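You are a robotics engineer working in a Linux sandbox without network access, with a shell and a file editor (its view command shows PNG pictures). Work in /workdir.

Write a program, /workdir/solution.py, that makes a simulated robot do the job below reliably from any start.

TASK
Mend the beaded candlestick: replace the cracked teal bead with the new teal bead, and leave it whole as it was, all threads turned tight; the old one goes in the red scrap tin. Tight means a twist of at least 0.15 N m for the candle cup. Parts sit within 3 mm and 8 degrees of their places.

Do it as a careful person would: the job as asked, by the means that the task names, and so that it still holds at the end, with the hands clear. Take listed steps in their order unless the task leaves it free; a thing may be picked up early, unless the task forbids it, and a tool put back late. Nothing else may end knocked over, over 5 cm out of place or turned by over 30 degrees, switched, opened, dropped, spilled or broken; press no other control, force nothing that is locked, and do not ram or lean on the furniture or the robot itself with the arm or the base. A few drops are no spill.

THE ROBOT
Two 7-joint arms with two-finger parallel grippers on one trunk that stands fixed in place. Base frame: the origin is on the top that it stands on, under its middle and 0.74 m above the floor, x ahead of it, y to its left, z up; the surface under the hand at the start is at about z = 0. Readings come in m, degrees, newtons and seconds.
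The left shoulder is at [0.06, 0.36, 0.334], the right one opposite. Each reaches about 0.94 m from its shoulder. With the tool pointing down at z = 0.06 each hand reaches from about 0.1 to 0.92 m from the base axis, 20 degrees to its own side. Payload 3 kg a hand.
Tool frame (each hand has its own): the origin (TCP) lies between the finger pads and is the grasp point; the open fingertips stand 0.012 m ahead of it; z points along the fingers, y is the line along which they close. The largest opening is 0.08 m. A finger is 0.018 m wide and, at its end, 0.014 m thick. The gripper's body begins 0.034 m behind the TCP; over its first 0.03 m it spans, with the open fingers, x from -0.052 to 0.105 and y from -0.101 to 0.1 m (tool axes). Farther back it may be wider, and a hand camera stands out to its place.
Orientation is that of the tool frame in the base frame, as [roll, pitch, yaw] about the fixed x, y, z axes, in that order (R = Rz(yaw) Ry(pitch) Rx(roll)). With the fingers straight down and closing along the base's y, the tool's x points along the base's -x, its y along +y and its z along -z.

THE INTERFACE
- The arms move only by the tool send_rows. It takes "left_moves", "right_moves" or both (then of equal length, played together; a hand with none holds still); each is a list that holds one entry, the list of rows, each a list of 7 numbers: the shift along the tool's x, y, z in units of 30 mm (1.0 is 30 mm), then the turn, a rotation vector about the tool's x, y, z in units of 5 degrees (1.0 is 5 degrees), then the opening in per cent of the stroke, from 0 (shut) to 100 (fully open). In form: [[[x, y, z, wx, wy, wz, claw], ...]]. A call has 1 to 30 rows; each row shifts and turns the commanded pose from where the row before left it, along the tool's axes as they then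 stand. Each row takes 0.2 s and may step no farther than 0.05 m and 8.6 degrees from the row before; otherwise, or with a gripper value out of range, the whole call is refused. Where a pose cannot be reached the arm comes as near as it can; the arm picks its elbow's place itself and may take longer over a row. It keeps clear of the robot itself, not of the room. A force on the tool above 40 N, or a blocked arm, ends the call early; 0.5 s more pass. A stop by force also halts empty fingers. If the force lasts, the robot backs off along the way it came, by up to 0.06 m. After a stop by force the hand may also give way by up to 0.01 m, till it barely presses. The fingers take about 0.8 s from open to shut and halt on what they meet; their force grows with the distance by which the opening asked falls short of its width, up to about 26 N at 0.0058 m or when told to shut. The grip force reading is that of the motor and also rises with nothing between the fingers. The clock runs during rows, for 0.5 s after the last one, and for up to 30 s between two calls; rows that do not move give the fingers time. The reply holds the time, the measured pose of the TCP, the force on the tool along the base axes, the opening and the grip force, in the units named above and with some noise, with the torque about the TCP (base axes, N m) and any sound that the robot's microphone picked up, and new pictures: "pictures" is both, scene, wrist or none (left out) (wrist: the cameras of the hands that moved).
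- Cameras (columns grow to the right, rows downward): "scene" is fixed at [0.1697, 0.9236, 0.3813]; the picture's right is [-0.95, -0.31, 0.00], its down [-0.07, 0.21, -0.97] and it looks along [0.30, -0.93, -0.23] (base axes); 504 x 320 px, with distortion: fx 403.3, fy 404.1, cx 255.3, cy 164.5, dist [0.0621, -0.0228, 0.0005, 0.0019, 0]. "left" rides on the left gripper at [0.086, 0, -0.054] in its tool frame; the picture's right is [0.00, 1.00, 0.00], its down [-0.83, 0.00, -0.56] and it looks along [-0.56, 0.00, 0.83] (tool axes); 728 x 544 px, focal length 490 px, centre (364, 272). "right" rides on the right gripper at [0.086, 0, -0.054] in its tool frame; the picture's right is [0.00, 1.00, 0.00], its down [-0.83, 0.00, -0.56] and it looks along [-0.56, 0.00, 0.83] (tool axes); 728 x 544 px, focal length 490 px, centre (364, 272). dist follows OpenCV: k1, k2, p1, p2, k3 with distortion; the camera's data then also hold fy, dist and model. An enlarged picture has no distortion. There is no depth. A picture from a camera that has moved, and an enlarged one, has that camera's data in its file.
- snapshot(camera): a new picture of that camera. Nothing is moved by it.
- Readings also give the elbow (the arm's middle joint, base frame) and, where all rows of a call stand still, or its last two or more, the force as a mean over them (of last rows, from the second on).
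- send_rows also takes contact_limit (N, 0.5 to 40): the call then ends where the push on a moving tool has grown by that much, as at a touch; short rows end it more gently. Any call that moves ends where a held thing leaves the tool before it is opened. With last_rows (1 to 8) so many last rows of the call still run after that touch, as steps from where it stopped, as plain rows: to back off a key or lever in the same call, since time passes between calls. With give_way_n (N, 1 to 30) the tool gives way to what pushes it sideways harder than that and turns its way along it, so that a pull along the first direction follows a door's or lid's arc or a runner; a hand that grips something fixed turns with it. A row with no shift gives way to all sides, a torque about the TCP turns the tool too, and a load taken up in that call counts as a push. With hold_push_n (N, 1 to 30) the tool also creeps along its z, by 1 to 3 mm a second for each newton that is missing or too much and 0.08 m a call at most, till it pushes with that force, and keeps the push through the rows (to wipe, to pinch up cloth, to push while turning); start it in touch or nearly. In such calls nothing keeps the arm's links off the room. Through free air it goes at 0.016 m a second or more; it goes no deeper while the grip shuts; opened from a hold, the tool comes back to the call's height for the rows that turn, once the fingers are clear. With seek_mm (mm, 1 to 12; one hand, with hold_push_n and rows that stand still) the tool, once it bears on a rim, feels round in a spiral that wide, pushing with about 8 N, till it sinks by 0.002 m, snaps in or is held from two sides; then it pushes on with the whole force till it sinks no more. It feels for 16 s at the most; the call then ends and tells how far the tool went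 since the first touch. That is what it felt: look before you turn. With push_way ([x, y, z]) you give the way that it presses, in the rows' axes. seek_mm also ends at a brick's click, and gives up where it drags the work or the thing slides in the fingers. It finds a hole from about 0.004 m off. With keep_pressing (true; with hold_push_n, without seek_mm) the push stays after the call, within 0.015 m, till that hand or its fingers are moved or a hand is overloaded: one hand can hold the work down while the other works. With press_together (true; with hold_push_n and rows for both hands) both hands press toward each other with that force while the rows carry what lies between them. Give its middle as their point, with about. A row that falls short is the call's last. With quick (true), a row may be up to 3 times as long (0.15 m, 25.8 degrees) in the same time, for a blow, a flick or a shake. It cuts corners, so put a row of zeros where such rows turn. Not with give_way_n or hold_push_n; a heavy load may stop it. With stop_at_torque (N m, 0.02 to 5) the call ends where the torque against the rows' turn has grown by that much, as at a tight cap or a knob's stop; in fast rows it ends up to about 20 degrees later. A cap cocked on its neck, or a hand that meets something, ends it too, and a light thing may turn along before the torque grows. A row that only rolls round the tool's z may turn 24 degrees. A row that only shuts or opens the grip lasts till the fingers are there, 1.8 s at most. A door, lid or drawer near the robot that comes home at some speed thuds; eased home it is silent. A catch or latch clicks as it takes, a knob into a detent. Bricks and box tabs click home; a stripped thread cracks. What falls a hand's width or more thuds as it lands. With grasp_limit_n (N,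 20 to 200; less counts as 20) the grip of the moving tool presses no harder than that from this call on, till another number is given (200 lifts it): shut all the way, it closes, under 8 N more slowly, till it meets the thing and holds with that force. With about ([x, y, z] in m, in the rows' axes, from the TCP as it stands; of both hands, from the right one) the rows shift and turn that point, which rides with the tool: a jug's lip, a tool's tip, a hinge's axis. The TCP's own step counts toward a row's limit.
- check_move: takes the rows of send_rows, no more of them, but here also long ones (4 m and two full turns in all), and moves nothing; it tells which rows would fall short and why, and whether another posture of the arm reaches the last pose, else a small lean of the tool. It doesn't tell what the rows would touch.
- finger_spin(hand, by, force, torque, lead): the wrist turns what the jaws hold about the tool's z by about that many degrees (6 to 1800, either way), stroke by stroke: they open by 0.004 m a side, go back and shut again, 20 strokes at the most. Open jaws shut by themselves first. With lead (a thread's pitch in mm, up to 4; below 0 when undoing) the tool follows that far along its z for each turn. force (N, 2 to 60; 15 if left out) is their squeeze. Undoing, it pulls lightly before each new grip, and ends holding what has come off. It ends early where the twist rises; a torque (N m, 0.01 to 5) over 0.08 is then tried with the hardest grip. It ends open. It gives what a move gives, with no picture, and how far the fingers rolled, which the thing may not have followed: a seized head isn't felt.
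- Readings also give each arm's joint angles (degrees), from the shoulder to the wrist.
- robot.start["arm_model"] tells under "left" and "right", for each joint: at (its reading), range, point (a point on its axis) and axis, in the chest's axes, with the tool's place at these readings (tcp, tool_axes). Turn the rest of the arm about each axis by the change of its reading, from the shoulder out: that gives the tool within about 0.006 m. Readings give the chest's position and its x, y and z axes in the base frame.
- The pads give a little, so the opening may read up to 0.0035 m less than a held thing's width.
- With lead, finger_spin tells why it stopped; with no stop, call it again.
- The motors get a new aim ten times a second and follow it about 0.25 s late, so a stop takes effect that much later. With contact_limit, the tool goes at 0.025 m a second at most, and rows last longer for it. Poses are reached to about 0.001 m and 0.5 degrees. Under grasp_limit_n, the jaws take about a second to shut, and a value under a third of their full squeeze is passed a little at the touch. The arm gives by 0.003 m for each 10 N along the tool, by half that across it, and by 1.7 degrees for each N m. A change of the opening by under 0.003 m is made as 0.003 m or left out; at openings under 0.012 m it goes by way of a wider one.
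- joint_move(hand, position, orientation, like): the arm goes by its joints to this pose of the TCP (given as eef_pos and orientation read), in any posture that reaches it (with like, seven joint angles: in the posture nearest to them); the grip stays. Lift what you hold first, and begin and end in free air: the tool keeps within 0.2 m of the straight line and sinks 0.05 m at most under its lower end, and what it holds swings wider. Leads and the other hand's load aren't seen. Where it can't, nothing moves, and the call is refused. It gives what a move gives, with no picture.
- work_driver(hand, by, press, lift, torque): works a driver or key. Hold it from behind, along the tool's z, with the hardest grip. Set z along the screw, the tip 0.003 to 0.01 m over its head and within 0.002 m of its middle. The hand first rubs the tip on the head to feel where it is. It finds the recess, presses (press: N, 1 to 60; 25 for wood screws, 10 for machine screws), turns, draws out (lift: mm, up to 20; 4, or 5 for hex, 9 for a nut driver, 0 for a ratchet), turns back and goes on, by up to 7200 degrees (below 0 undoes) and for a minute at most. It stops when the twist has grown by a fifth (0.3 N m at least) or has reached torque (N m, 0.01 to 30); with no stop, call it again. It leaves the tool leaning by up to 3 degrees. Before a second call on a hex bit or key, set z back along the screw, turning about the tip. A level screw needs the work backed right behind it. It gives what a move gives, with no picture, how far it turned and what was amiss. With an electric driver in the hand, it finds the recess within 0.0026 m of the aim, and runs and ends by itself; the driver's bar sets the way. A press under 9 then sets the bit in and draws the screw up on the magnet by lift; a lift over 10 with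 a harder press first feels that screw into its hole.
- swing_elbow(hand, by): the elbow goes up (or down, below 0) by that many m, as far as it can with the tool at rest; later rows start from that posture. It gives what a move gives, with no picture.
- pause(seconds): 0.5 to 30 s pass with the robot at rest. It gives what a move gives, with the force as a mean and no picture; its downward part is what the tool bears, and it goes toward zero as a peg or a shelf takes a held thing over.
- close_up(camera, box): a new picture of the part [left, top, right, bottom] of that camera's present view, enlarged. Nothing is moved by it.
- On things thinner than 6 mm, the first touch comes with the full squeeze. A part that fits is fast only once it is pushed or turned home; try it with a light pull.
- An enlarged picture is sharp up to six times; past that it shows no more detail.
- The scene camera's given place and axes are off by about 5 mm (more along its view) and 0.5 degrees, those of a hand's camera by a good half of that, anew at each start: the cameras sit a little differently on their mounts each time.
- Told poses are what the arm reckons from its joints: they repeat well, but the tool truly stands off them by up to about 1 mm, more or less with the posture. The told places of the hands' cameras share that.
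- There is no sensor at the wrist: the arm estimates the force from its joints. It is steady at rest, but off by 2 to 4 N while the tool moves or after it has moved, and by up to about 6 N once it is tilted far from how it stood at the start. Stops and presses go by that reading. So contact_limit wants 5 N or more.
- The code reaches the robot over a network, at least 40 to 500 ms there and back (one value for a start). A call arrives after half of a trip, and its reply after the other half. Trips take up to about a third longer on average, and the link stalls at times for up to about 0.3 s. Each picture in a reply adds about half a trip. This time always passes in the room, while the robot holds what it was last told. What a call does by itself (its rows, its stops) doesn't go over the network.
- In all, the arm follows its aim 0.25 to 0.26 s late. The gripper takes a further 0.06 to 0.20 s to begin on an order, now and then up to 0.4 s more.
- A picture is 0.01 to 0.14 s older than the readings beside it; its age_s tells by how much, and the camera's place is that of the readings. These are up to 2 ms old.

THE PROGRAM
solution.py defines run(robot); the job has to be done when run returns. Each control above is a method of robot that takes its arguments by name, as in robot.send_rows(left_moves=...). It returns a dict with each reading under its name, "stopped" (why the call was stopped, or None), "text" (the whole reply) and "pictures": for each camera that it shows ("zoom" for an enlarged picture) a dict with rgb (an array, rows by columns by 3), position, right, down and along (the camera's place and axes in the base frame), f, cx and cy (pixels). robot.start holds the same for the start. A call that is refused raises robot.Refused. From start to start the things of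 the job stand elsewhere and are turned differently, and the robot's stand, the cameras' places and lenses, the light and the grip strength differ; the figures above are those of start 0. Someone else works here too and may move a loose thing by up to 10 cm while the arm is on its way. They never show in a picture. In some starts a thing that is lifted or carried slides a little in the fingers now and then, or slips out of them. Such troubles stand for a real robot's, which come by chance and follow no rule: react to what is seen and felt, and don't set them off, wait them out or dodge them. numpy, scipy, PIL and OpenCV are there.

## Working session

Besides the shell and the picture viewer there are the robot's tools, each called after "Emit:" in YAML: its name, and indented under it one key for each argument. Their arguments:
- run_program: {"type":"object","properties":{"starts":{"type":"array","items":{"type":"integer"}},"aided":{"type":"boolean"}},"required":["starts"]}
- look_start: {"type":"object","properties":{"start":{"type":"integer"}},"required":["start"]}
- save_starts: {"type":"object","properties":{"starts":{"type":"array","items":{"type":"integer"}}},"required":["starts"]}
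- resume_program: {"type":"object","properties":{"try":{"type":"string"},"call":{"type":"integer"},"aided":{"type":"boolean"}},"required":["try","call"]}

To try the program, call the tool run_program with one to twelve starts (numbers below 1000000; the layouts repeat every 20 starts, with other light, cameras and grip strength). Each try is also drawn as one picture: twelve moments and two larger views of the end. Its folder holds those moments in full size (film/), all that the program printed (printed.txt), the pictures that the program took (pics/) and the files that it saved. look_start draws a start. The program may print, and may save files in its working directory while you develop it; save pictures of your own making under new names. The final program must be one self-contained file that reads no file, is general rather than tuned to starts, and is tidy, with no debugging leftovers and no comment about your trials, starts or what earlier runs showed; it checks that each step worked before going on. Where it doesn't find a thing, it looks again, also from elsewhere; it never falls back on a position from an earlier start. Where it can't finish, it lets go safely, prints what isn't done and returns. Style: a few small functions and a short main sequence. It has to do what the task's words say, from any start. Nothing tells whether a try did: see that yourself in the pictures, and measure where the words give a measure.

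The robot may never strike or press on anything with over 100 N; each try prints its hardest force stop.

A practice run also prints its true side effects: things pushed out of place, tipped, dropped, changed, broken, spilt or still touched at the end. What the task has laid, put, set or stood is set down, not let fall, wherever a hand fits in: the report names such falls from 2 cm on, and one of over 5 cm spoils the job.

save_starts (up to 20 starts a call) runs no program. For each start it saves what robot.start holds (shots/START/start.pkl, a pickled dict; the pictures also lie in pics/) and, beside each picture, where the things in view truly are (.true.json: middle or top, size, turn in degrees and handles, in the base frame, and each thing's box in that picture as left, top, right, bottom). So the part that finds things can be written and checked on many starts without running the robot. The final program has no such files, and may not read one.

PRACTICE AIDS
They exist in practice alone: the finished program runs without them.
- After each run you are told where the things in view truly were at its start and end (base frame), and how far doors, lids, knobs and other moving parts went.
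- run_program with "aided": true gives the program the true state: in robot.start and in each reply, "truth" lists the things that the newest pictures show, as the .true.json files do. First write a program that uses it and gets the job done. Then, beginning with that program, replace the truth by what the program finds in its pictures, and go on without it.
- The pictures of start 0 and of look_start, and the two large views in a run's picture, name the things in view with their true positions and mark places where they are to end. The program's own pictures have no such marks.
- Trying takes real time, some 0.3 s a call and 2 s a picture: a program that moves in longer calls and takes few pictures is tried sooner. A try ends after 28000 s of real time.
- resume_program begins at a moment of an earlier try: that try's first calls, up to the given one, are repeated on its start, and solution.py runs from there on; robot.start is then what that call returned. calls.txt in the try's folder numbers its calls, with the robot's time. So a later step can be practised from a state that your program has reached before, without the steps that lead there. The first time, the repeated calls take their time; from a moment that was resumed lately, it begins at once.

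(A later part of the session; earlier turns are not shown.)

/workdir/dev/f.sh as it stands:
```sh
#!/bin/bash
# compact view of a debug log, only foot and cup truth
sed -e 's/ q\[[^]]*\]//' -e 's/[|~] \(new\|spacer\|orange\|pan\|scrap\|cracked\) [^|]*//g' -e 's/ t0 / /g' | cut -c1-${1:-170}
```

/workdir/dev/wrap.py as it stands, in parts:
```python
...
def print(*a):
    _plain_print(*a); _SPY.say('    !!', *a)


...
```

Emit:
run_program:
  starts: [0,1,2,3,4,5,6,7]
  aided: true

```text
start 0: the program ran to its end; ended at 1134 s after 585 calls; force stops 0; side effects: none; picture: runs/028_start0/film.png
truly, at the start (base frame, m): candlestick foot middle [0.336, 0.146, 0.093], turned -118.0 degrees; brass spacer middle [0.336, 0.146, 0.041], turned -118.0 degrees; large white bead middle [0.336, 0.146, 0.064], turned -118.0 degrees; new teal bead middle [0.32, 0.331, 0.03], turned -97.0 degrees; brass spacer middle [0.336, 0.146, 0.123], turned -118.0 degrees; large orange bead middle [0.336, 0.146, 0.142], turned -118.0 degrees; drip pan middle [0.336, 0.146, 0.161], turned -118.0 degrees; candle cup middle [0.336, 0.146, 0.183], turned -118.0 degrees; cracked teal bead middle [0.336, 0.146, 0.1], turned -118.0 degrees; candlestick leaflet middle [0.618, 0.148, 0.133], turned -91.0 degrees; red scrap tin middle [0.336, -0.054, 0.026], turned -97.0 degrees; repair board middle [0.321, 0.16, 0.012], turned -97.0 degrees
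truly, at the end (base frame, m): candlestick foot middle [0.337, 0.146, 0.093], turned -121.0 degrees; brass spacer middle [0.337, 0.145, 0.041], turned -121.0 degrees; large white bead middle [0.337, 0.145, 0.064], turned -121.0 degrees; new teal bead middle [0.337, 0.145, 0.1], turned -166.0 degrees; brass spacer middle [0.337, 0.145, 0.123], turned -122.0 degrees; large orange bead middle [0.337, 0.145, 0.142], turned 161.0 degrees; drip pan middle [0.338, 0.145, 0.161], turned -132.0 degrees; candle cup middle [0.337, 0.146, 0.183], turned 58.0 degrees; cracked teal bead middle [0.338, -0.056, 0.037], turned 141.0 degrees; scrap tin top [0.337, -0.053, 0.016], turned -97.0 degrees
Looking again: the part slipped from the fingers.
Looking again: the orange bead did not come to its seat.
The candlestick is mended.

start 1: the program ran to its end; ended at 2693 s after 1160 calls; force stops 0; side effects: none; picture: runs/028_start1/film.png
truly, at the start (base frame, m): candlestick foot middle [0.323, -0.018, 0.093], turned -113.0 degrees; brass spacer middle [0.323, -0.018, 0.041], turned -113.0 degrees; large white bead middle [0.323, -0.018, 0.064], turned -113.0 degrees; new teal bead middle [0.317, 0.182, 0.03], turned -92.0 degrees; brass spacer middle [0.323, -0.018, 0.123], turned -113.0 degrees; large orange bead middle [0.323, -0.018, 0.142], turned -113.0 degrees; drip pan middle [0.323, -0.018, 0.161], turned -113.0 degrees; candle cup middle [0.323, -0.018, 0.183], turned -113.0 degrees; cracked teal bead middle [0.323, -0.018, 0.1], turned -113.0 degrees; scrap tin top [0.364, -0.2, 0.016], turned -92.0 degrees; candlestick leaflet middle [0.593, 0.015, 0.133], turned -87.0 degrees; red scrap tin middle [0.364, -0.2, 0.026], turned -92.0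 degrees
truly, at the end (base frame, m): candlestick foot middle [0.324, -0.018, 0.093], turned -113.0 degrees; brass spacer middle [0.324, -0.018, 0.041], turned -113.0 degrees; large white bead middle [0.324, -0.018, 0.064], turned -113.0 degrees; new teal bead middle [0.324, -0.017, 0.1], turned 150.0 degrees; brass spacer middle [0.324, -0.018, 0.123], turned -46.0 degrees; large orange bead middle [0.323, -0.018, 0.142], turned 47.0 degrees; drip pan middle [0.323, -0.018, 0.162], turned -126.0 degrees; candle cup middle [0.412, 0.063, 0.027], turned -136.0 degrees; cracked teal bead middle [0.363, -0.2, 0.037], turned 173.0 degrees; scrap tin top [0.364, -0.2, 0.016], turned -92.0 degrees
Looking again: the part slipped from the fingers.
Looking again: the candle cup does not stand.
Looking again: the candle cup does not stand.
Looking again: the candle cup does not stand.
Looking again: the candle cup does not stand.
Looking again: the fingers did not get the candle cup.
Looking again: the part slipped from the fingers.
Looking again: the candle cup does not stand.
Stopped: no success after several tries. Not done: screw the cup on tight

start 2: the program ran to its end; ended at 1577 s after 664 calls; force stops 1, the hardest at 40 N; side effects: none; picture: runs/028_start2/film.png
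truly, at the start (base frame, m): candlestick foot middle [0.272, 0.123, 0.093], turned -88.0 degrees; brass spacer middle [0.272, 0.123, 0.041], turned -88.0 degrees; large white bead middle [0.272, 0.123, 0.064], turned -88.0 degrees; new teal bead middle [0.329, 0.249, 0.03], turned -97.0 degrees; brass spacer middle [0.272, 0.123, 0.123], turned -88.0 degrees; large orange bead middle [0.272, 0.123, 0.142], turned -88.0 degrees; drip pan middle [0.272, 0.123, 0.161], turned -88.0 degrees; candle cup middle [0.272, 0.123, 0.183], turned -88.0 degrees; cracked teal bead middle [0.272, 0.123, 0.1], turned -88.0 degrees; scrap tin top [0.344, -0.136, 0.016], turned -97.0 degrees; candlestick leaflet middle [0.619, 0.052, 0.133], turned -88.0 degrees
truly, at the end (base frame, m): candlestick foot middle [0.274, 0.124, 0.093], turned -86.0 degrees; brass spacer middle [0.273, 0.124, 0.041], turned -86.0 degrees; large white bead middle [0.273, 0.124, 0.064], turned -86.0 degrees; new teal bead middle [0.274, 0.123, 0.1], turned -152.0 degrees; brass spacer middle [0.274, 0.124, 0.123], turned -85.0 degrees; large orange bead middle [0.274, 0.124, 0.142], turned -81.0 degrees; drip pan middle [0.382, -0.016, 0.018], turned 51.0 degrees; candle cup middle [0.24, -0.002, 0.031], turned -135.0 degrees; cracked teal bead middle [0.343, -0.134, 0.037], turned -173.0 degrees; scrap tin top [0.344, -0.135, 0.016], turned -97.0 degrees
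Looking again: the part slipped from the fingers.
Looking again: the new bead is not where it was.
Looking again: the drip pan did not come to its seat.
Looking again: the drip pan did not come to its seat.
Looking again: the drip pan did not come to its seat.
Looking again: the drip pan did not come to its seat.
Looking again: the drip pan did not come to its seat.
Looking again: the drip pan did not come to its seat.
Looking again: the drip pan did not come to its seat.
Looking again: the fingers did not get the drip pan.
Stopped: no success after several tries. Not done: put on the drip pan, screw the cup on tight

start 3: the program ran to its end; ended at 2266 s after 960 calls; force stops 0; side effects: none; picture: runs/028_start3/film.png
truly, at the start (base frame, m): candlestick foot middle [0.289, 0.11, 0.093], turned -86.0 degrees; brass spacer middle [0.289, 0.11, 0.041], turned -86.0 degrees; large white bead middle [0.289, 0.11, 0.064], turned -86.0 degrees; new teal bead middle [0.322, 0.226, 0.03], turned -87.0 degrees; brass spacer middle [0.289, 0.11, 0.123], turned -86.0 degrees; large orange bead middle [0.289, 0.11, 0.142], turned -86.0 degrees; drip pan middle [0.289, 0.11, 0.161], turned -86.0 degrees; candle cup middle [0.289, 0.11, 0.183], turned -86.0 degrees; cracked teal bead middle [0.289, 0.11, 0.1], turned -86.0 degrees; scrap tin top [0.383, -0.02, 0.016], turned -33.0 degrees; candlestick leaflet middle [0.622, 0.062, 0.133], turned -90.0 degrees; red scrap tin middle [0.383, -0.02, 0.026], turned -33.0 degrees
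truly, at the end (base frame, m): candlestick foot middle [0.289, 0.11, 0.093], turned -86.0 degrees; brass spacer middle [0.289, 0.11, 0.041], turned -85.0 degrees; large white bead middle [0.289, 0.11, 0.064], turned -85.0 degrees; new teal bead middle [0.322, 0.226, 0.03], turned -87.0 degrees; brass spacer middle [0.289, 0.11, 0.123], turned -85.0 degrees; large orange bead middle [0.289, 0.11, 0.142], turned -85.0 degrees; drip pan middle [0.289, 0.11, 0.162], turned -85.0 degrees; candle cup middle [0.245, 0.291, 0.027], turned 88.0 degrees; cracked teal bead middle [0.289, 0.11, 0.1], turned -85.0 degrees; scrap tin top [0.383, -0.02, 0.016], turned -33.0 degrees
Looking again: the candle cup is not where it was.
Looking again: the candle cup does not stand.
Looking again: the candle cup does not stand.
Looking again: the candle cup does not stand.
Looking again: the candle cup does not stand.
Looking again: the candle cup does not stand.
Looking again: the candle cup does not stand.
Looking again: the candle cup does not stand.
Stopped: no success after several tries. Not done: take off the candle cup, take off the drip pan, take off the orange bead, take off the brass spacer, lay the cracked bead in the tin, put on the new bead, put on the brass spacer, put on the orange bead, put on the drip pan, screw the cup on tight

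start 4: the program ran to its end; ended at 1792 s after 808 calls; force stops 0; side effects: none; picture: runs/028_start4/film.png
truly, at the start (base frame, m): candlestick foot middle [0.405, 0.243, 0.093], turned -77.0 degrees; brass spacer middle [0.405, 0.243, 0.041], turned -77.0 degrees; large white bead middle [0.405, 0.243, 0.064], turned -77.0 degrees; new teal bead middle [0.331, 0.335, 0.03], turned -94.0 degrees; brass spacer middle [0.405, 0.243, 0.123], turned -77.0 degrees; large orange bead middle [0.405, 0.243, 0.142], turned -77.0 degrees; drip pan middle [0.405, 0.243, 0.161], turned -77.0 degrees; candle cup middle [0.405, 0.243, 0.183], turned -77.0 degrees; cracked teal bead middle [0.405, 0.243, 0.1], turned -77.0 degrees; scrap tin top [0.349, 0.102, 0.016], turned -111.0 degrees; candlestick leaflet middle [0.609, 0.173, 0.133], turned -89.0 degrees; red scrap tin middle [0.349, 0.102, 0.026], turned -111.0 degrees; repair board middle [0.339, 0.164, 0.012], turned -94.0 degrees
truly, at the end (base frame, m): candlestick foot middle [0.405, 0.244, 0.093], turned -75.0 degrees; brass spacer middle [0.405, 0.244, 0.041], turned -75.0 degrees; large white bead middle [0.405, 0.244, 0.064], turned -75.0 degrees; new teal bead middle [0.331, 0.335, 0.03], turned -94.0 degrees; brass spacer middle [0.405, 0.244, 0.123], turned -75.0 degrees; large orange bead middle [0.405, 0.244, 0.142], turned -75.0 degrees; drip pan middle [0.405, 0.244, 0.162], turned -75.0 degrees; candle cup middle [0.377, 0.008, 0.027], turned 18.0 degrees; cracked teal bead middle [0.405, 0.244, 0.1], turned -75.0 degrees; scrap tin top [0.349, 0.1, 0.016], turned -108.0 degrees
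Looking again: the candle cup is not where it was.
Looking again: the part slipped from the fingers.
Looking again: the fingers did not get the candle cup.
Looking again: the candle cup does not stand.
Looking again: the candle cup does not stand.
Looking again: the candle cup does not stand.
Looking again: the candle cup does not stand.
Looking again: the candle cup does not stand.
Stopped: no success after several tries. Not done: take off the candle cup, take off the drip pan, take off the orange bead, take off the brass spacer, lay the cracked bead in the tin, put on the new bead, put on the brass spacer, put on the orange bead, put on the drip pan, screw the cup on tight

start 5: the program ran to its end; ended at 2602 s after 1089 calls; force stops 0; side effects: none; picture: runs/028_start5/film.png
truly, at the start (base frame, m): candlestick foot middle [0.263, 0.116, 0.093], turned -88.0 degrees; brass spacer middle [0.263, 0.116, 0.041], turned -88.0 degrees; large white bead middle [0.263, 0.116, 0.064], turned -88.0 degrees; new teal bead middle [0.283, 0.266, 0.03], turned -91.0 degrees; brass spacer middle [0.263, 0.116, 0.123], turned -88.0 degrees; large orange bead middle [0.263, 0.116, 0.142], turned -88.0 degrees; drip pan middle [0.263, 0.116, 0.161], turned -88.0 degrees; candle cup middle [0.263, 0.116, 0.183], turned -88.0 degrees; cracked teal bead middle [0.263, 0.116, 0.1], turned -88.0 degrees; scrap tin top [0.337, -0.115, 0.016], turned -91.0 degrees; candlestick leaflet middle [0.552, 0.127, 0.133], turned -90.0 degrees; red scrap tin middle [0.337, -0.115, 0.026], turned -91.0 degrees; repair board middle [0.301, 0.095, 0.012], turned -91.0 degrees
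truly, at the end (base frame, m): candlestick foot middle [0.263, 0.116, 0.093], turned -87.0 degrees; brass spacer middle [0.263, 0.116, 0.041], turned -87.0 degrees; large white bead middle [0.263, 0.116, 0.064], turned -86.0 degrees; new teal bead middle [0.284, 0.266, 0.03], turned -91.0 degrees; brass spacer middle [0.263, 0.116, 0.123], turned -86.0 degrees; large orange bead middle [0.256, 0.329, 0.029], turned 121.0 degrees; drip pan middle [0.315, 0.027, 0.018], turned -21.0 degrees; candle cup middle [0.379, 0.116, 0.031], turned 7.0 degrees; cracked teal bead middle [0.263, 0.116, 0.1], turned -86.0 degrees; scrap tin top [0.337, -0.115, 0.016], turned -91.0 degrees
Looking again: the orange bead does not stand.
Looking again: the orange bead does not stand.
Looking again: the orange bead does not stand.
Looking again: the orange bead does not stand.
Looking again: the orange bead does not stand.
Looking again: the orange bead does not stand.
Looking again: the orange bead does not stand.
Looking again: the orange bead does not stand.
Stopped: no success after several tries. Not done: take off the orange bead, take off the brass spacer, lay the cracked bead in the tin, put on the new bead, put on the brass spacer, put on the orange bead, put on the drip pan, screw the cup on tight

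start 6: the program ran to its end; ended at 730 s after 278 calls; force stops 0; side effects: candle cup is still touched; picture: runs/028_start6/film.png
truly, at the start (base frame, m): candlestick foot middle [0.267, 0.227, 0.093], turned -108.0 degrees; brass spacer middle [0.267, 0.227, 0.041], turned -108.0 degrees; large white bead middle [0.267, 0.227, 0.064], turned -108.0 degrees; new teal bead middle [0.289, 0.352, 0.03], turned -94.0 degrees; brass spacer middle [0.267, 0.227, 0.123], turned -108.0 degrees; large orange bead middle [0.267, 0.227, 0.142], turned -108.0 degrees; drip pan middle [0.267, 0.227, 0.161], turned -108.0 degrees; candle cup middle [0.267, 0.227, 0.183], turned -108.0 degrees; cracked teal bead middle [0.267, 0.227, 0.1], turned -108.0 degrees; scrap tin top [0.325, -0.031, 0.016], turned -94.0 degrees; candlestick leaflet middle [0.568, 0.18, 0.133], turned -88.0 degrees; red scrap tin middle [0.325, -0.031, 0.026], turned -94.0 degrees; repair board middle [0.298, 0.181, 0.012], turned -94.0 degrees
truly, at the end (base frame, m): candlestick foot middle [0.266, 0.225, 0.093], turned -102.0 degrees; brass spacer middle [0.266, 0.225, 0.041], turned -102.0 degrees; large white bead middle [0.266, 0.225, 0.064], turned -102.0 degrees; new teal bead middle [0.289, 0.352, 0.03], turned -94.0 degrees; brass spacer middle [0.266, 0.225, 0.123], turned -102.0 degrees; large orange bead middle [0.266, 0.225, 0.142], turned -102.0 degrees; drip pan middle [0.266, 0.225, 0.162], turned -101.0 degrees; candle cup middle [0.339, 0.091, 0.522], turned 57.0 degrees; cracked teal bead middle [0.266, 0.225, 0.1], turned -102.0 degrees; scrap tin top [0.326, -0.03, 0.016], turned -94.0 degrees
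Looking again: the candle cup does not stand.
Looking again: the part slipped from the fingers.
Stopped: cannot find the candle cup. Not done: take off the candle cup, take off the drip pan, take off the orange bead, take off the brass spacer, lay the cracked bead in the tin, put on the new bead, put on the brass spacer, put on the orange bead, put on the drip pan, screw the cup on tight

start 7: the program ran to its end; ended at 1391 s after 714 calls; force stops 0; side effects: none; picture: runs/028_start7/film.png
truly, at the start (base frame, m): candlestick foot middle [0.39, 0.168, 0.093], turned -104.0 degrees; brass spacer middle [0.39, 0.168, 0.041], turned -104.0 degrees; large white bead middle [0.39, 0.168, 0.064], turned -104.0 degrees; new teal bead middle [0.332, 0.296, 0.03], turned -91.0 degrees; brass spacer middle [0.39, 0.168, 0.123], turned -104.0 degrees; large orange bead middle [0.39, 0.168, 0.142], turned -104.0 degrees; drip pan middle [0.39, 0.168, 0.161], turned -104.0 degrees; candle cup middle [0.39, 0.168, 0.183], turned -104.0 degrees; cracked teal bead middle [0.39, 0.168, 0.1], turned -104.0 degrees; candlestick leaflet middle [0.603, 0.082, 0.133], turned -90.0 degrees; repair board middle [0.348, 0.126, 0.012], turned -91.0 degrees
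truly, at the end (base frame, m): candlestick foot middle [0.392, 0.171, 0.093], turned -115.0 degrees; brass spacer middle [0.393, 0.171, 0.041], turned -115.0 degrees; large white bead middle [0.393, 0.171, 0.064], turned -115.0 degrees; new teal bead middle [0.393, 0.172, 0.1], turned -71.0 degrees; brass spacer middle [0.393, 0.171, 0.123], turned 57.0 degrees; large orange bead middle [0.393, 0.171, 0.142], turned -136.0 degrees; drip pan middle [0.393, 0.171, 0.161], turned -109.0 degrees; candle cup middle [0.392, 0.171, 0.183], turned -1.0 degrees; cracked teal bead middle [0.385, -0.084, 0.037], turned 135.0 degrees; scrap tin top [0.384, -0.085, 0.016], turned -91.0 degrees
Looking again: the new bead is not where it was.
Looking again: the part slipped from the fingers.
The candlestick is mended.
```

```bash
cd /workdir/dev; cat > rec.py <<'EOF'
import re, sys
run, n = sys.argv[1], int(sys.argv[2]) if len(sys.argv) > 2 else 20
key = sys.argv[3] if len(sys.argv) > 3 else ''
out = []; tr = {}
for l in open('/workdir/runs/%s/debug.txt' % run):
    for m in re.finditer(r'(cup|pan|orange|spacer|new|cracked) (\S+ t\S+) y', l.split('~')[-1] if '~' in l else ''): tr[m[1]] = m[2]
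    name = [k for k in tr if k in l.split('~')[0]]
    t = tr.get(name[0], '') if name else ''
    if '!!' in l: out.append(l.strip()[:90])
    elif '# inspect' in l: out.append(re.sub(r'array|\s+q\[.*|[()]', '', l.strip()).replace('  ', ' ') + ' q%s TRUE ' % max(eval(l.split(' q')[-1]) or [0]) + t)
    elif '# grip_for' in l: out.append(l.strip())
    elif 'grasp' in l and 'pick' in l: out.append('  %s grasp %s %s' % (l.split()[0], re.search(r'r\[.*?\] h\S+', l)[0], re.search(r'op\S+', l)[0]) + ' ' + t)
    elif '.lay ' in l and 'STOP' in l: out.append('  %s touch %s' % (l.split()[0], re.search(r'r\[.*?\] h\S+', l)[0]) + ' ' + t)
i = next((i for i, l in enumerate(out) if key in l), 0)
print('\n'.join(out[i:i + n]))
EOF
for s in 3 4; do echo == $s; python3 rec.py 028_start$s 16; done; echo == 5; python3 rec.py 028_start5 18 "tip ('orange"
```

```text
== 3
!! INJECTED tip ('candle cup', 'tip') 0 -> 40 False
  89 touch r[446.0 169.4 38.1] h293/40 448,164,32 t40
!! Looking again: the candle cup is not where it was.
# inspect candle cup True [438.5, 180.5, 24.9], [ 90., 114.] q0.76 TRUE 439,180,27 t90
# grip_for candle cup lean [ 90. 114.]: [139.   0.  60.]
  117 grasp r[436.8 185.1 28.5] h138/-0 op27.9/23 436,185,26 t90
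# inspect candle cup True [394.4, 68.6, 25.4], [ 90., -110.] q0.74 TRUE 395,69,27 t90
# grip_for candle cup lean [  90. -110.]: [233.  50.  50.]
  147 grasp r[395.4 66.0 28.5] h233/50 op27.9/22 394,65,26 t90
  156 touch r[403.8 101.7 32.7] h248/50 403,101,26 t86
# inspect candle cup True [402.2, 99.5, 24.7], [ 90., -112.] q0.76 TRUE 403,100,26 t90
# grip_for candle cup lean [  90. -112.]: [229.  25.  25.]
  177 grasp r[401.4 95.8 29.0] h229/25 op27.9/22 403,98,26 t90
  186 touch r[432.7 89.8 29.0] h200/25 435,91,26 t90
# inspect candle cup True [433.3, 90.4, 25.3], [ 90., -162.] q0.62 TRUE 434,90,26 t90
# grip_for candle cup lean [  90. -162.]: [198.  25.  60.]
== 4
!! INJECTED tip ('candle cup', 'tip') 0 -> 60 False
  89 touch r[238.9 131.2 32.2] h354/60 247,130,28 t61
!! Looking again: the candle cup is not where it was.
# inspect candle cup True [238.6, 126. , 24.9], [ 90., 173.] q0.81 TRUE 239,125,27 t90
# grip_for candle cup lean [ 90. 173.]: [173. -25.  60.]
  117 grasp r[232.7 126.5 29.1] h173/-25 op28.3/23 239,126,27 t90
!! Looking again: the part slipped from the fingers.
# inspect candle cup True [251.1, 205.6, 25.6], [ 90., 165.] q0.8 TRUE 251,205,27 t90
# grip_for candle cup lean [ 90. 165.]: [275.   0.   0.]
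  146 grasp r[246.1 206.6 29.6] h275/0 op42.4/24 247,206,26 t90
# inspect candle cup True [288.8, 252.2, 25.6], [ 90., 110.] q0.86 TRUE 288,251,26 t90
# grip_for candle cup lean [ 90. 110.]: [198.   0.   0.]
  176 grasp r[287.5 256.7 29.6] h199/0 op21.5/0 305,148,26 t90
  177 grasp r[287.5 256.6 29.5] h199/0 op43.3/0 305,148,26 t90
!! Looking again: the fingers did not get the candle cup.
# inspect candle cup True [306. , 148.9, 25.1], [90., 78.] q0.71 TRUE 305,148,26 t90
== 5
!! INJECTED tip ('orange bead', 'tip') 0 -> 60 True
  131 touch r[379.9 165.8 34.5] h283/60 381,162,33 t60
# inspect orange bead True [380.7, 163.3, 27.6], [ 90., -143.] q0.93 TRUE 380,163,29 t64
# grip_for orange bead lean [  90. -143.]: [234.   0.   0.]
  152 grasp r[380.4 162.3 31.0] h234/-0 op33.1/22 381,163,29 t64
  161 touch r[257.8 328.3 30.8] h329/0 257,329,29 t64
# inspect orange bead True [258.1, 328.7, 28. ], [90., 56.] q0.9 TRUE 257,329,29 t64
# grip_for orange bead lean [90. 56.]: [324.   0.   0.]
  182 grasp r[258.6 329.0 32.4] h324/0 op33.0/22 258,329,29 t64
  191 touch r[256.7 328.5 32.6] h329/0 256,329,29 t64
# inspect orange bead True [256.8, 328.8, 27.9], [ 56., -159.] q0.9 TRUE 256,329,29 t64
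# grip_for orange bead lean [  56. -159.]: [323.   0.   0.]
  212 grasp r[256.7 328.7 32.4] h323/0 op33.1/22 256,329,29 t64
  221 touch r[257.3 328.8 31.9] h329/0 257,329,29 t64
# inspect orange bead True [257.5, 328.6, 28.4], [90., 92.] q0.89 TRUE 257,329,29 t64
!! Looking again: the orange bead does not stand.
# grip_for orange bead lean [90. 92.]: [324.   0.   0.]
  244 grasp r[257.3 328.7 32.0] h324/0 op33.0/22 257,329,29 t64
```

```bash
cd /workdir/dev; python3 t25.py '028_*' | awk '{k=$1" "$3" "$7; if (c[k]++ < 3) print}' | sed 's/\[\] //' | cut -c5-; grep -A3 "^117 " ../runs/028_start4/debug.txt | ./f.sh 250;  python3 rec.py 028_start6 40 | tail -12
```

```text
start0 12 candle cup true tilt 0 err [ 0 -1  0] lean [0 0] q0.83  1.5s
start0 17 candle cup true tilt 0 err [ 0 -1  1] lean [0 0] q0.83  1.4s
start0 49 orange bead true tilt 64 err [ 0 -1  0] lean [  52 -111] q0.90 dark 0.27 0.3s
start0 54 orange bead true tilt 0 err [ 0 -1  1] lean [  4 -67] q1.00 dark 0.78 0.4s
start1 16 orange bead true tilt 46 err [0 1 0] lean [ 36 160] q1.00 dark 0.53 0.4s
start1 21 orange bead true tilt 0 err [ 0  1 -1] lean [  4 -67] q1.00 dark 0.80 0.4s
start1 26 brass spacer true tilt 90 err [0 1 0] lean [ 90 162] q0.56  0.8s
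start1 31 brass spacer true tilt 0 err [0 1 0] lean [0 0] q1.00  0.7s
start1 58 candle cup true tilt 92 err [0 1 0] lean [90 76] q0.70  1.7s
start1 63 candle cup true tilt 90 err [ 0  1 -2] lean [90 -7] q0.70  1.2s
start1 68 candle cup true tilt 90 err [ 1  1 -2] lean [ 90 -10] q0.70  2.3s
start1 73 candle cup true tilt 90 err [ 1  1 -2] lean [90 -6] q0.68  1.4s
start2 15 drip pan true tilt 180 err [ 0  1 -3] lean [0 0] q0.90  1.4s
start2 20 drip pan true tilt 180 err [ 0  2 -3] lean [0 0] q0.97  0.8s
start2 28 brass spacer true tilt 0 err [0 1 0] lean [0 0] q1.00  0.6s
start2 41 new bead true tilt 0 err [0 1 0] lean [0 0] q1.00 dark 0.97 2.0s
start2 46 new bead true tilt 0 err [0 2 0] lean [0 0] q1.00 dark 0.98 0.8s
start2 66 drip pan true tilt 180 err [ 0  1 -3] lean [0 0] q0.98  0.9s
start3 14 candle cup true tilt 90 err [ 0  0 -2] lean [ 90 114] q0.66  0.9s
start3 19 candle cup true tilt 90 err [-1  0 -2] lean [  90 -110] q0.64  1.0s
start3 24 candle cup true tilt 90 err [-1 -1 -1] lean [  90 -112] q0.66  0.8s
start4 14 candle cup true tilt 90 err [ 0  1 -2] lean [ 90 173] q0.71  0.9s
start4 21 candle cup true tilt 90 err [ 0  1 -1] lean [ 90 165] q0.70  1.0s
start4 26 candle cup true tilt 90 err [1 1 0] lean [ 90 110] q0.76  1.1s
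start5 16 orange bead true tilt 64 err [ 1  0 -1] lean [  90 -143] q0.93 dark 0.13 0.3s
start5 21 orange bead true tilt 64 err [ 1  0 -1] lean [90 56] q0.90 dark 0.24 0.3s
start5 26 orange bead true tilt 64 err [ 1  0 -1] lean [  56 -159] q0.90 dark 0.27 0.3s
start5 47 orange bead true tilt 63 err [ 1 -1 -1] lean [90 47] q0.86 dark 0.16 0.4s
start5 84 orange bead true tilt 63 err [ 0  0 -1] lean [  90 -169] q0.86 dark 0.17 0.3s
start5 89 orange bead true tilt 117 err [ 0  0 -1] lean [90 37] q0.87 dark 0.10 0.4s
start5 94 orange bead true tilt 99 err [0 0 0] lean [90 25] q0.89 dark -0.05 0.4s
start5 100 orange bead true tilt 99 err [ 1  0 -1] lean [ 90 155] q0.86 dark -0.03 0.3s
start5 105 orange bead true tilt 117 err [ 1 -1 -1] lean [ 90 -31] q0.90 dark 0.18 0.4s
start5 110 orange bead true tilt 85 err [ 1  0 -1] lean [90 59] q0.91 dark 0.04 0.3s
start5 115 orange bead true tilt 81 err [ 1  0 -1] lean [ 90 -10] q0.85 dark -0.03 0.3s
start5 121 orange bead true tilt 81 err [ 0  0 -1] lean [90 -8] q0.84 dark -0.01 0.3s
start5 126 orange bead true tilt 81 err [ 1 -1 -1] lean [ 90 168] q0.84 dark -0.00 0.3s
start6 10 candle cup true tilt 90 err [-1 -2 -2] lean [ 90 -75] q0.74  1.2s
start6 15 candle cup true tilt 90 err [ 0 -2 -1] lean [ 90 101] q0.79  1.4s
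start6 20 candle cup true tilt 90 err [-1 -1 -1] lean [90 92] q0.72  1.4s
start6 33 candle cup no guess
start6 37 candle cup no guess
start6 41 candle cup no guess
start7 16 orange bead true tilt 81 err [2 0 0] lean [90 11] q0.88 dark -0.05 0.9s
start7 21 orange bead true tilt 81 err [2 0 0] lean [  90 -141] q0.87 dark -0.06 0.4s
start7 26 orange bead true tilt 0 err [2 0 1] lean [ 4 -9] q1.00 dark 1.20 0.4s
start7 42 new bead true tilt 0 err [1 0 0] lean [0 0] q1.00 dark 0.97 1.0s
start7 47 orange bead true tilt 0 err [1 0 0] lean [  4 -67] q1.00 dark 0.80 0.9s
start7 52 brass spacer true tilt 0 err [ 1  1 -1] lean [0 0] q1.00  0.3s
start7 57 new bead true tilt 0 err [ 1 -1  0] lean [  4 176] q1.00 dark 1.05 0.7s
start7 68 brass spacer true tilt 0 err [1 1 0] lean [0 0] q1.00  0.5s
start7 73 brass spacer true tilt 0 err [2 0 0] lean [0 0] q1.00  0.4s
start7 82 orange bead true tilt 0 err [2 0 0] lean [  4 -67] q1.00 dark 0.81 0.4s
117 t=236 park.take.pick.grasp candle cup r[232.7 126.5 29.1] h173/-25 F[-0 1 0] Tz0.11 op28.3/23  ~ cup 239,126,27 t90 y-97
118 t=238 park.take.pick candle cup r[232.2 127.0 73.7] h173/-25 F[-1 2 2] Tz-0.11 op20.3/0 STOP6 the held thing left the tool (meas) ~ cup 242,168,27 t90 y76
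    !! Looking again: the part slipped from the fingers.
119 t=239 take_stock.let_go candle cup r[232.2 127.0 73.6] h173/-25 F[-1 2 1] Tz-0.10 op43.3/0  ~ cup 251,202,27 t90 y-104
# grip_for candle cup lean [ 90. 105.]: [311. -25. -25.]
  203 grasp r[345.9 188.8 29.3] h311/-25 op27.7/19 344,192,26 t90
!! Looking again: the part slipped from the fingers.
# inspect candle cup False [483. 91.  0.] q0.28 TRUE 420,92,240 t115
# inspect candle cup False [488. 10.  0.] q0 TRUE 421,11,241 t115
# inspect candle cup False [483. 178.  0.] q0 TRUE 420,181,238 t111
# inspect candle cup False [489. 249.  0.] q0.19 TRUE 421,250,238 t111
# inspect candle cup False [471. 212.  0.] q0.13 TRUE 420,215,237 t111
# inspect candle cup False [450. 14.  0.] q0 TRUE 421,15,238 t111
# inspect candle cup False [442. -60.  0.] q0 TRUE 420,-58,237 t111
# inspect candle cup False [427. -18.  0.] q0 TRUE 421,-15,237 t107
!! Stopped: cannot find the candle cup. Not done: take off the candle cup, take off the dr
```

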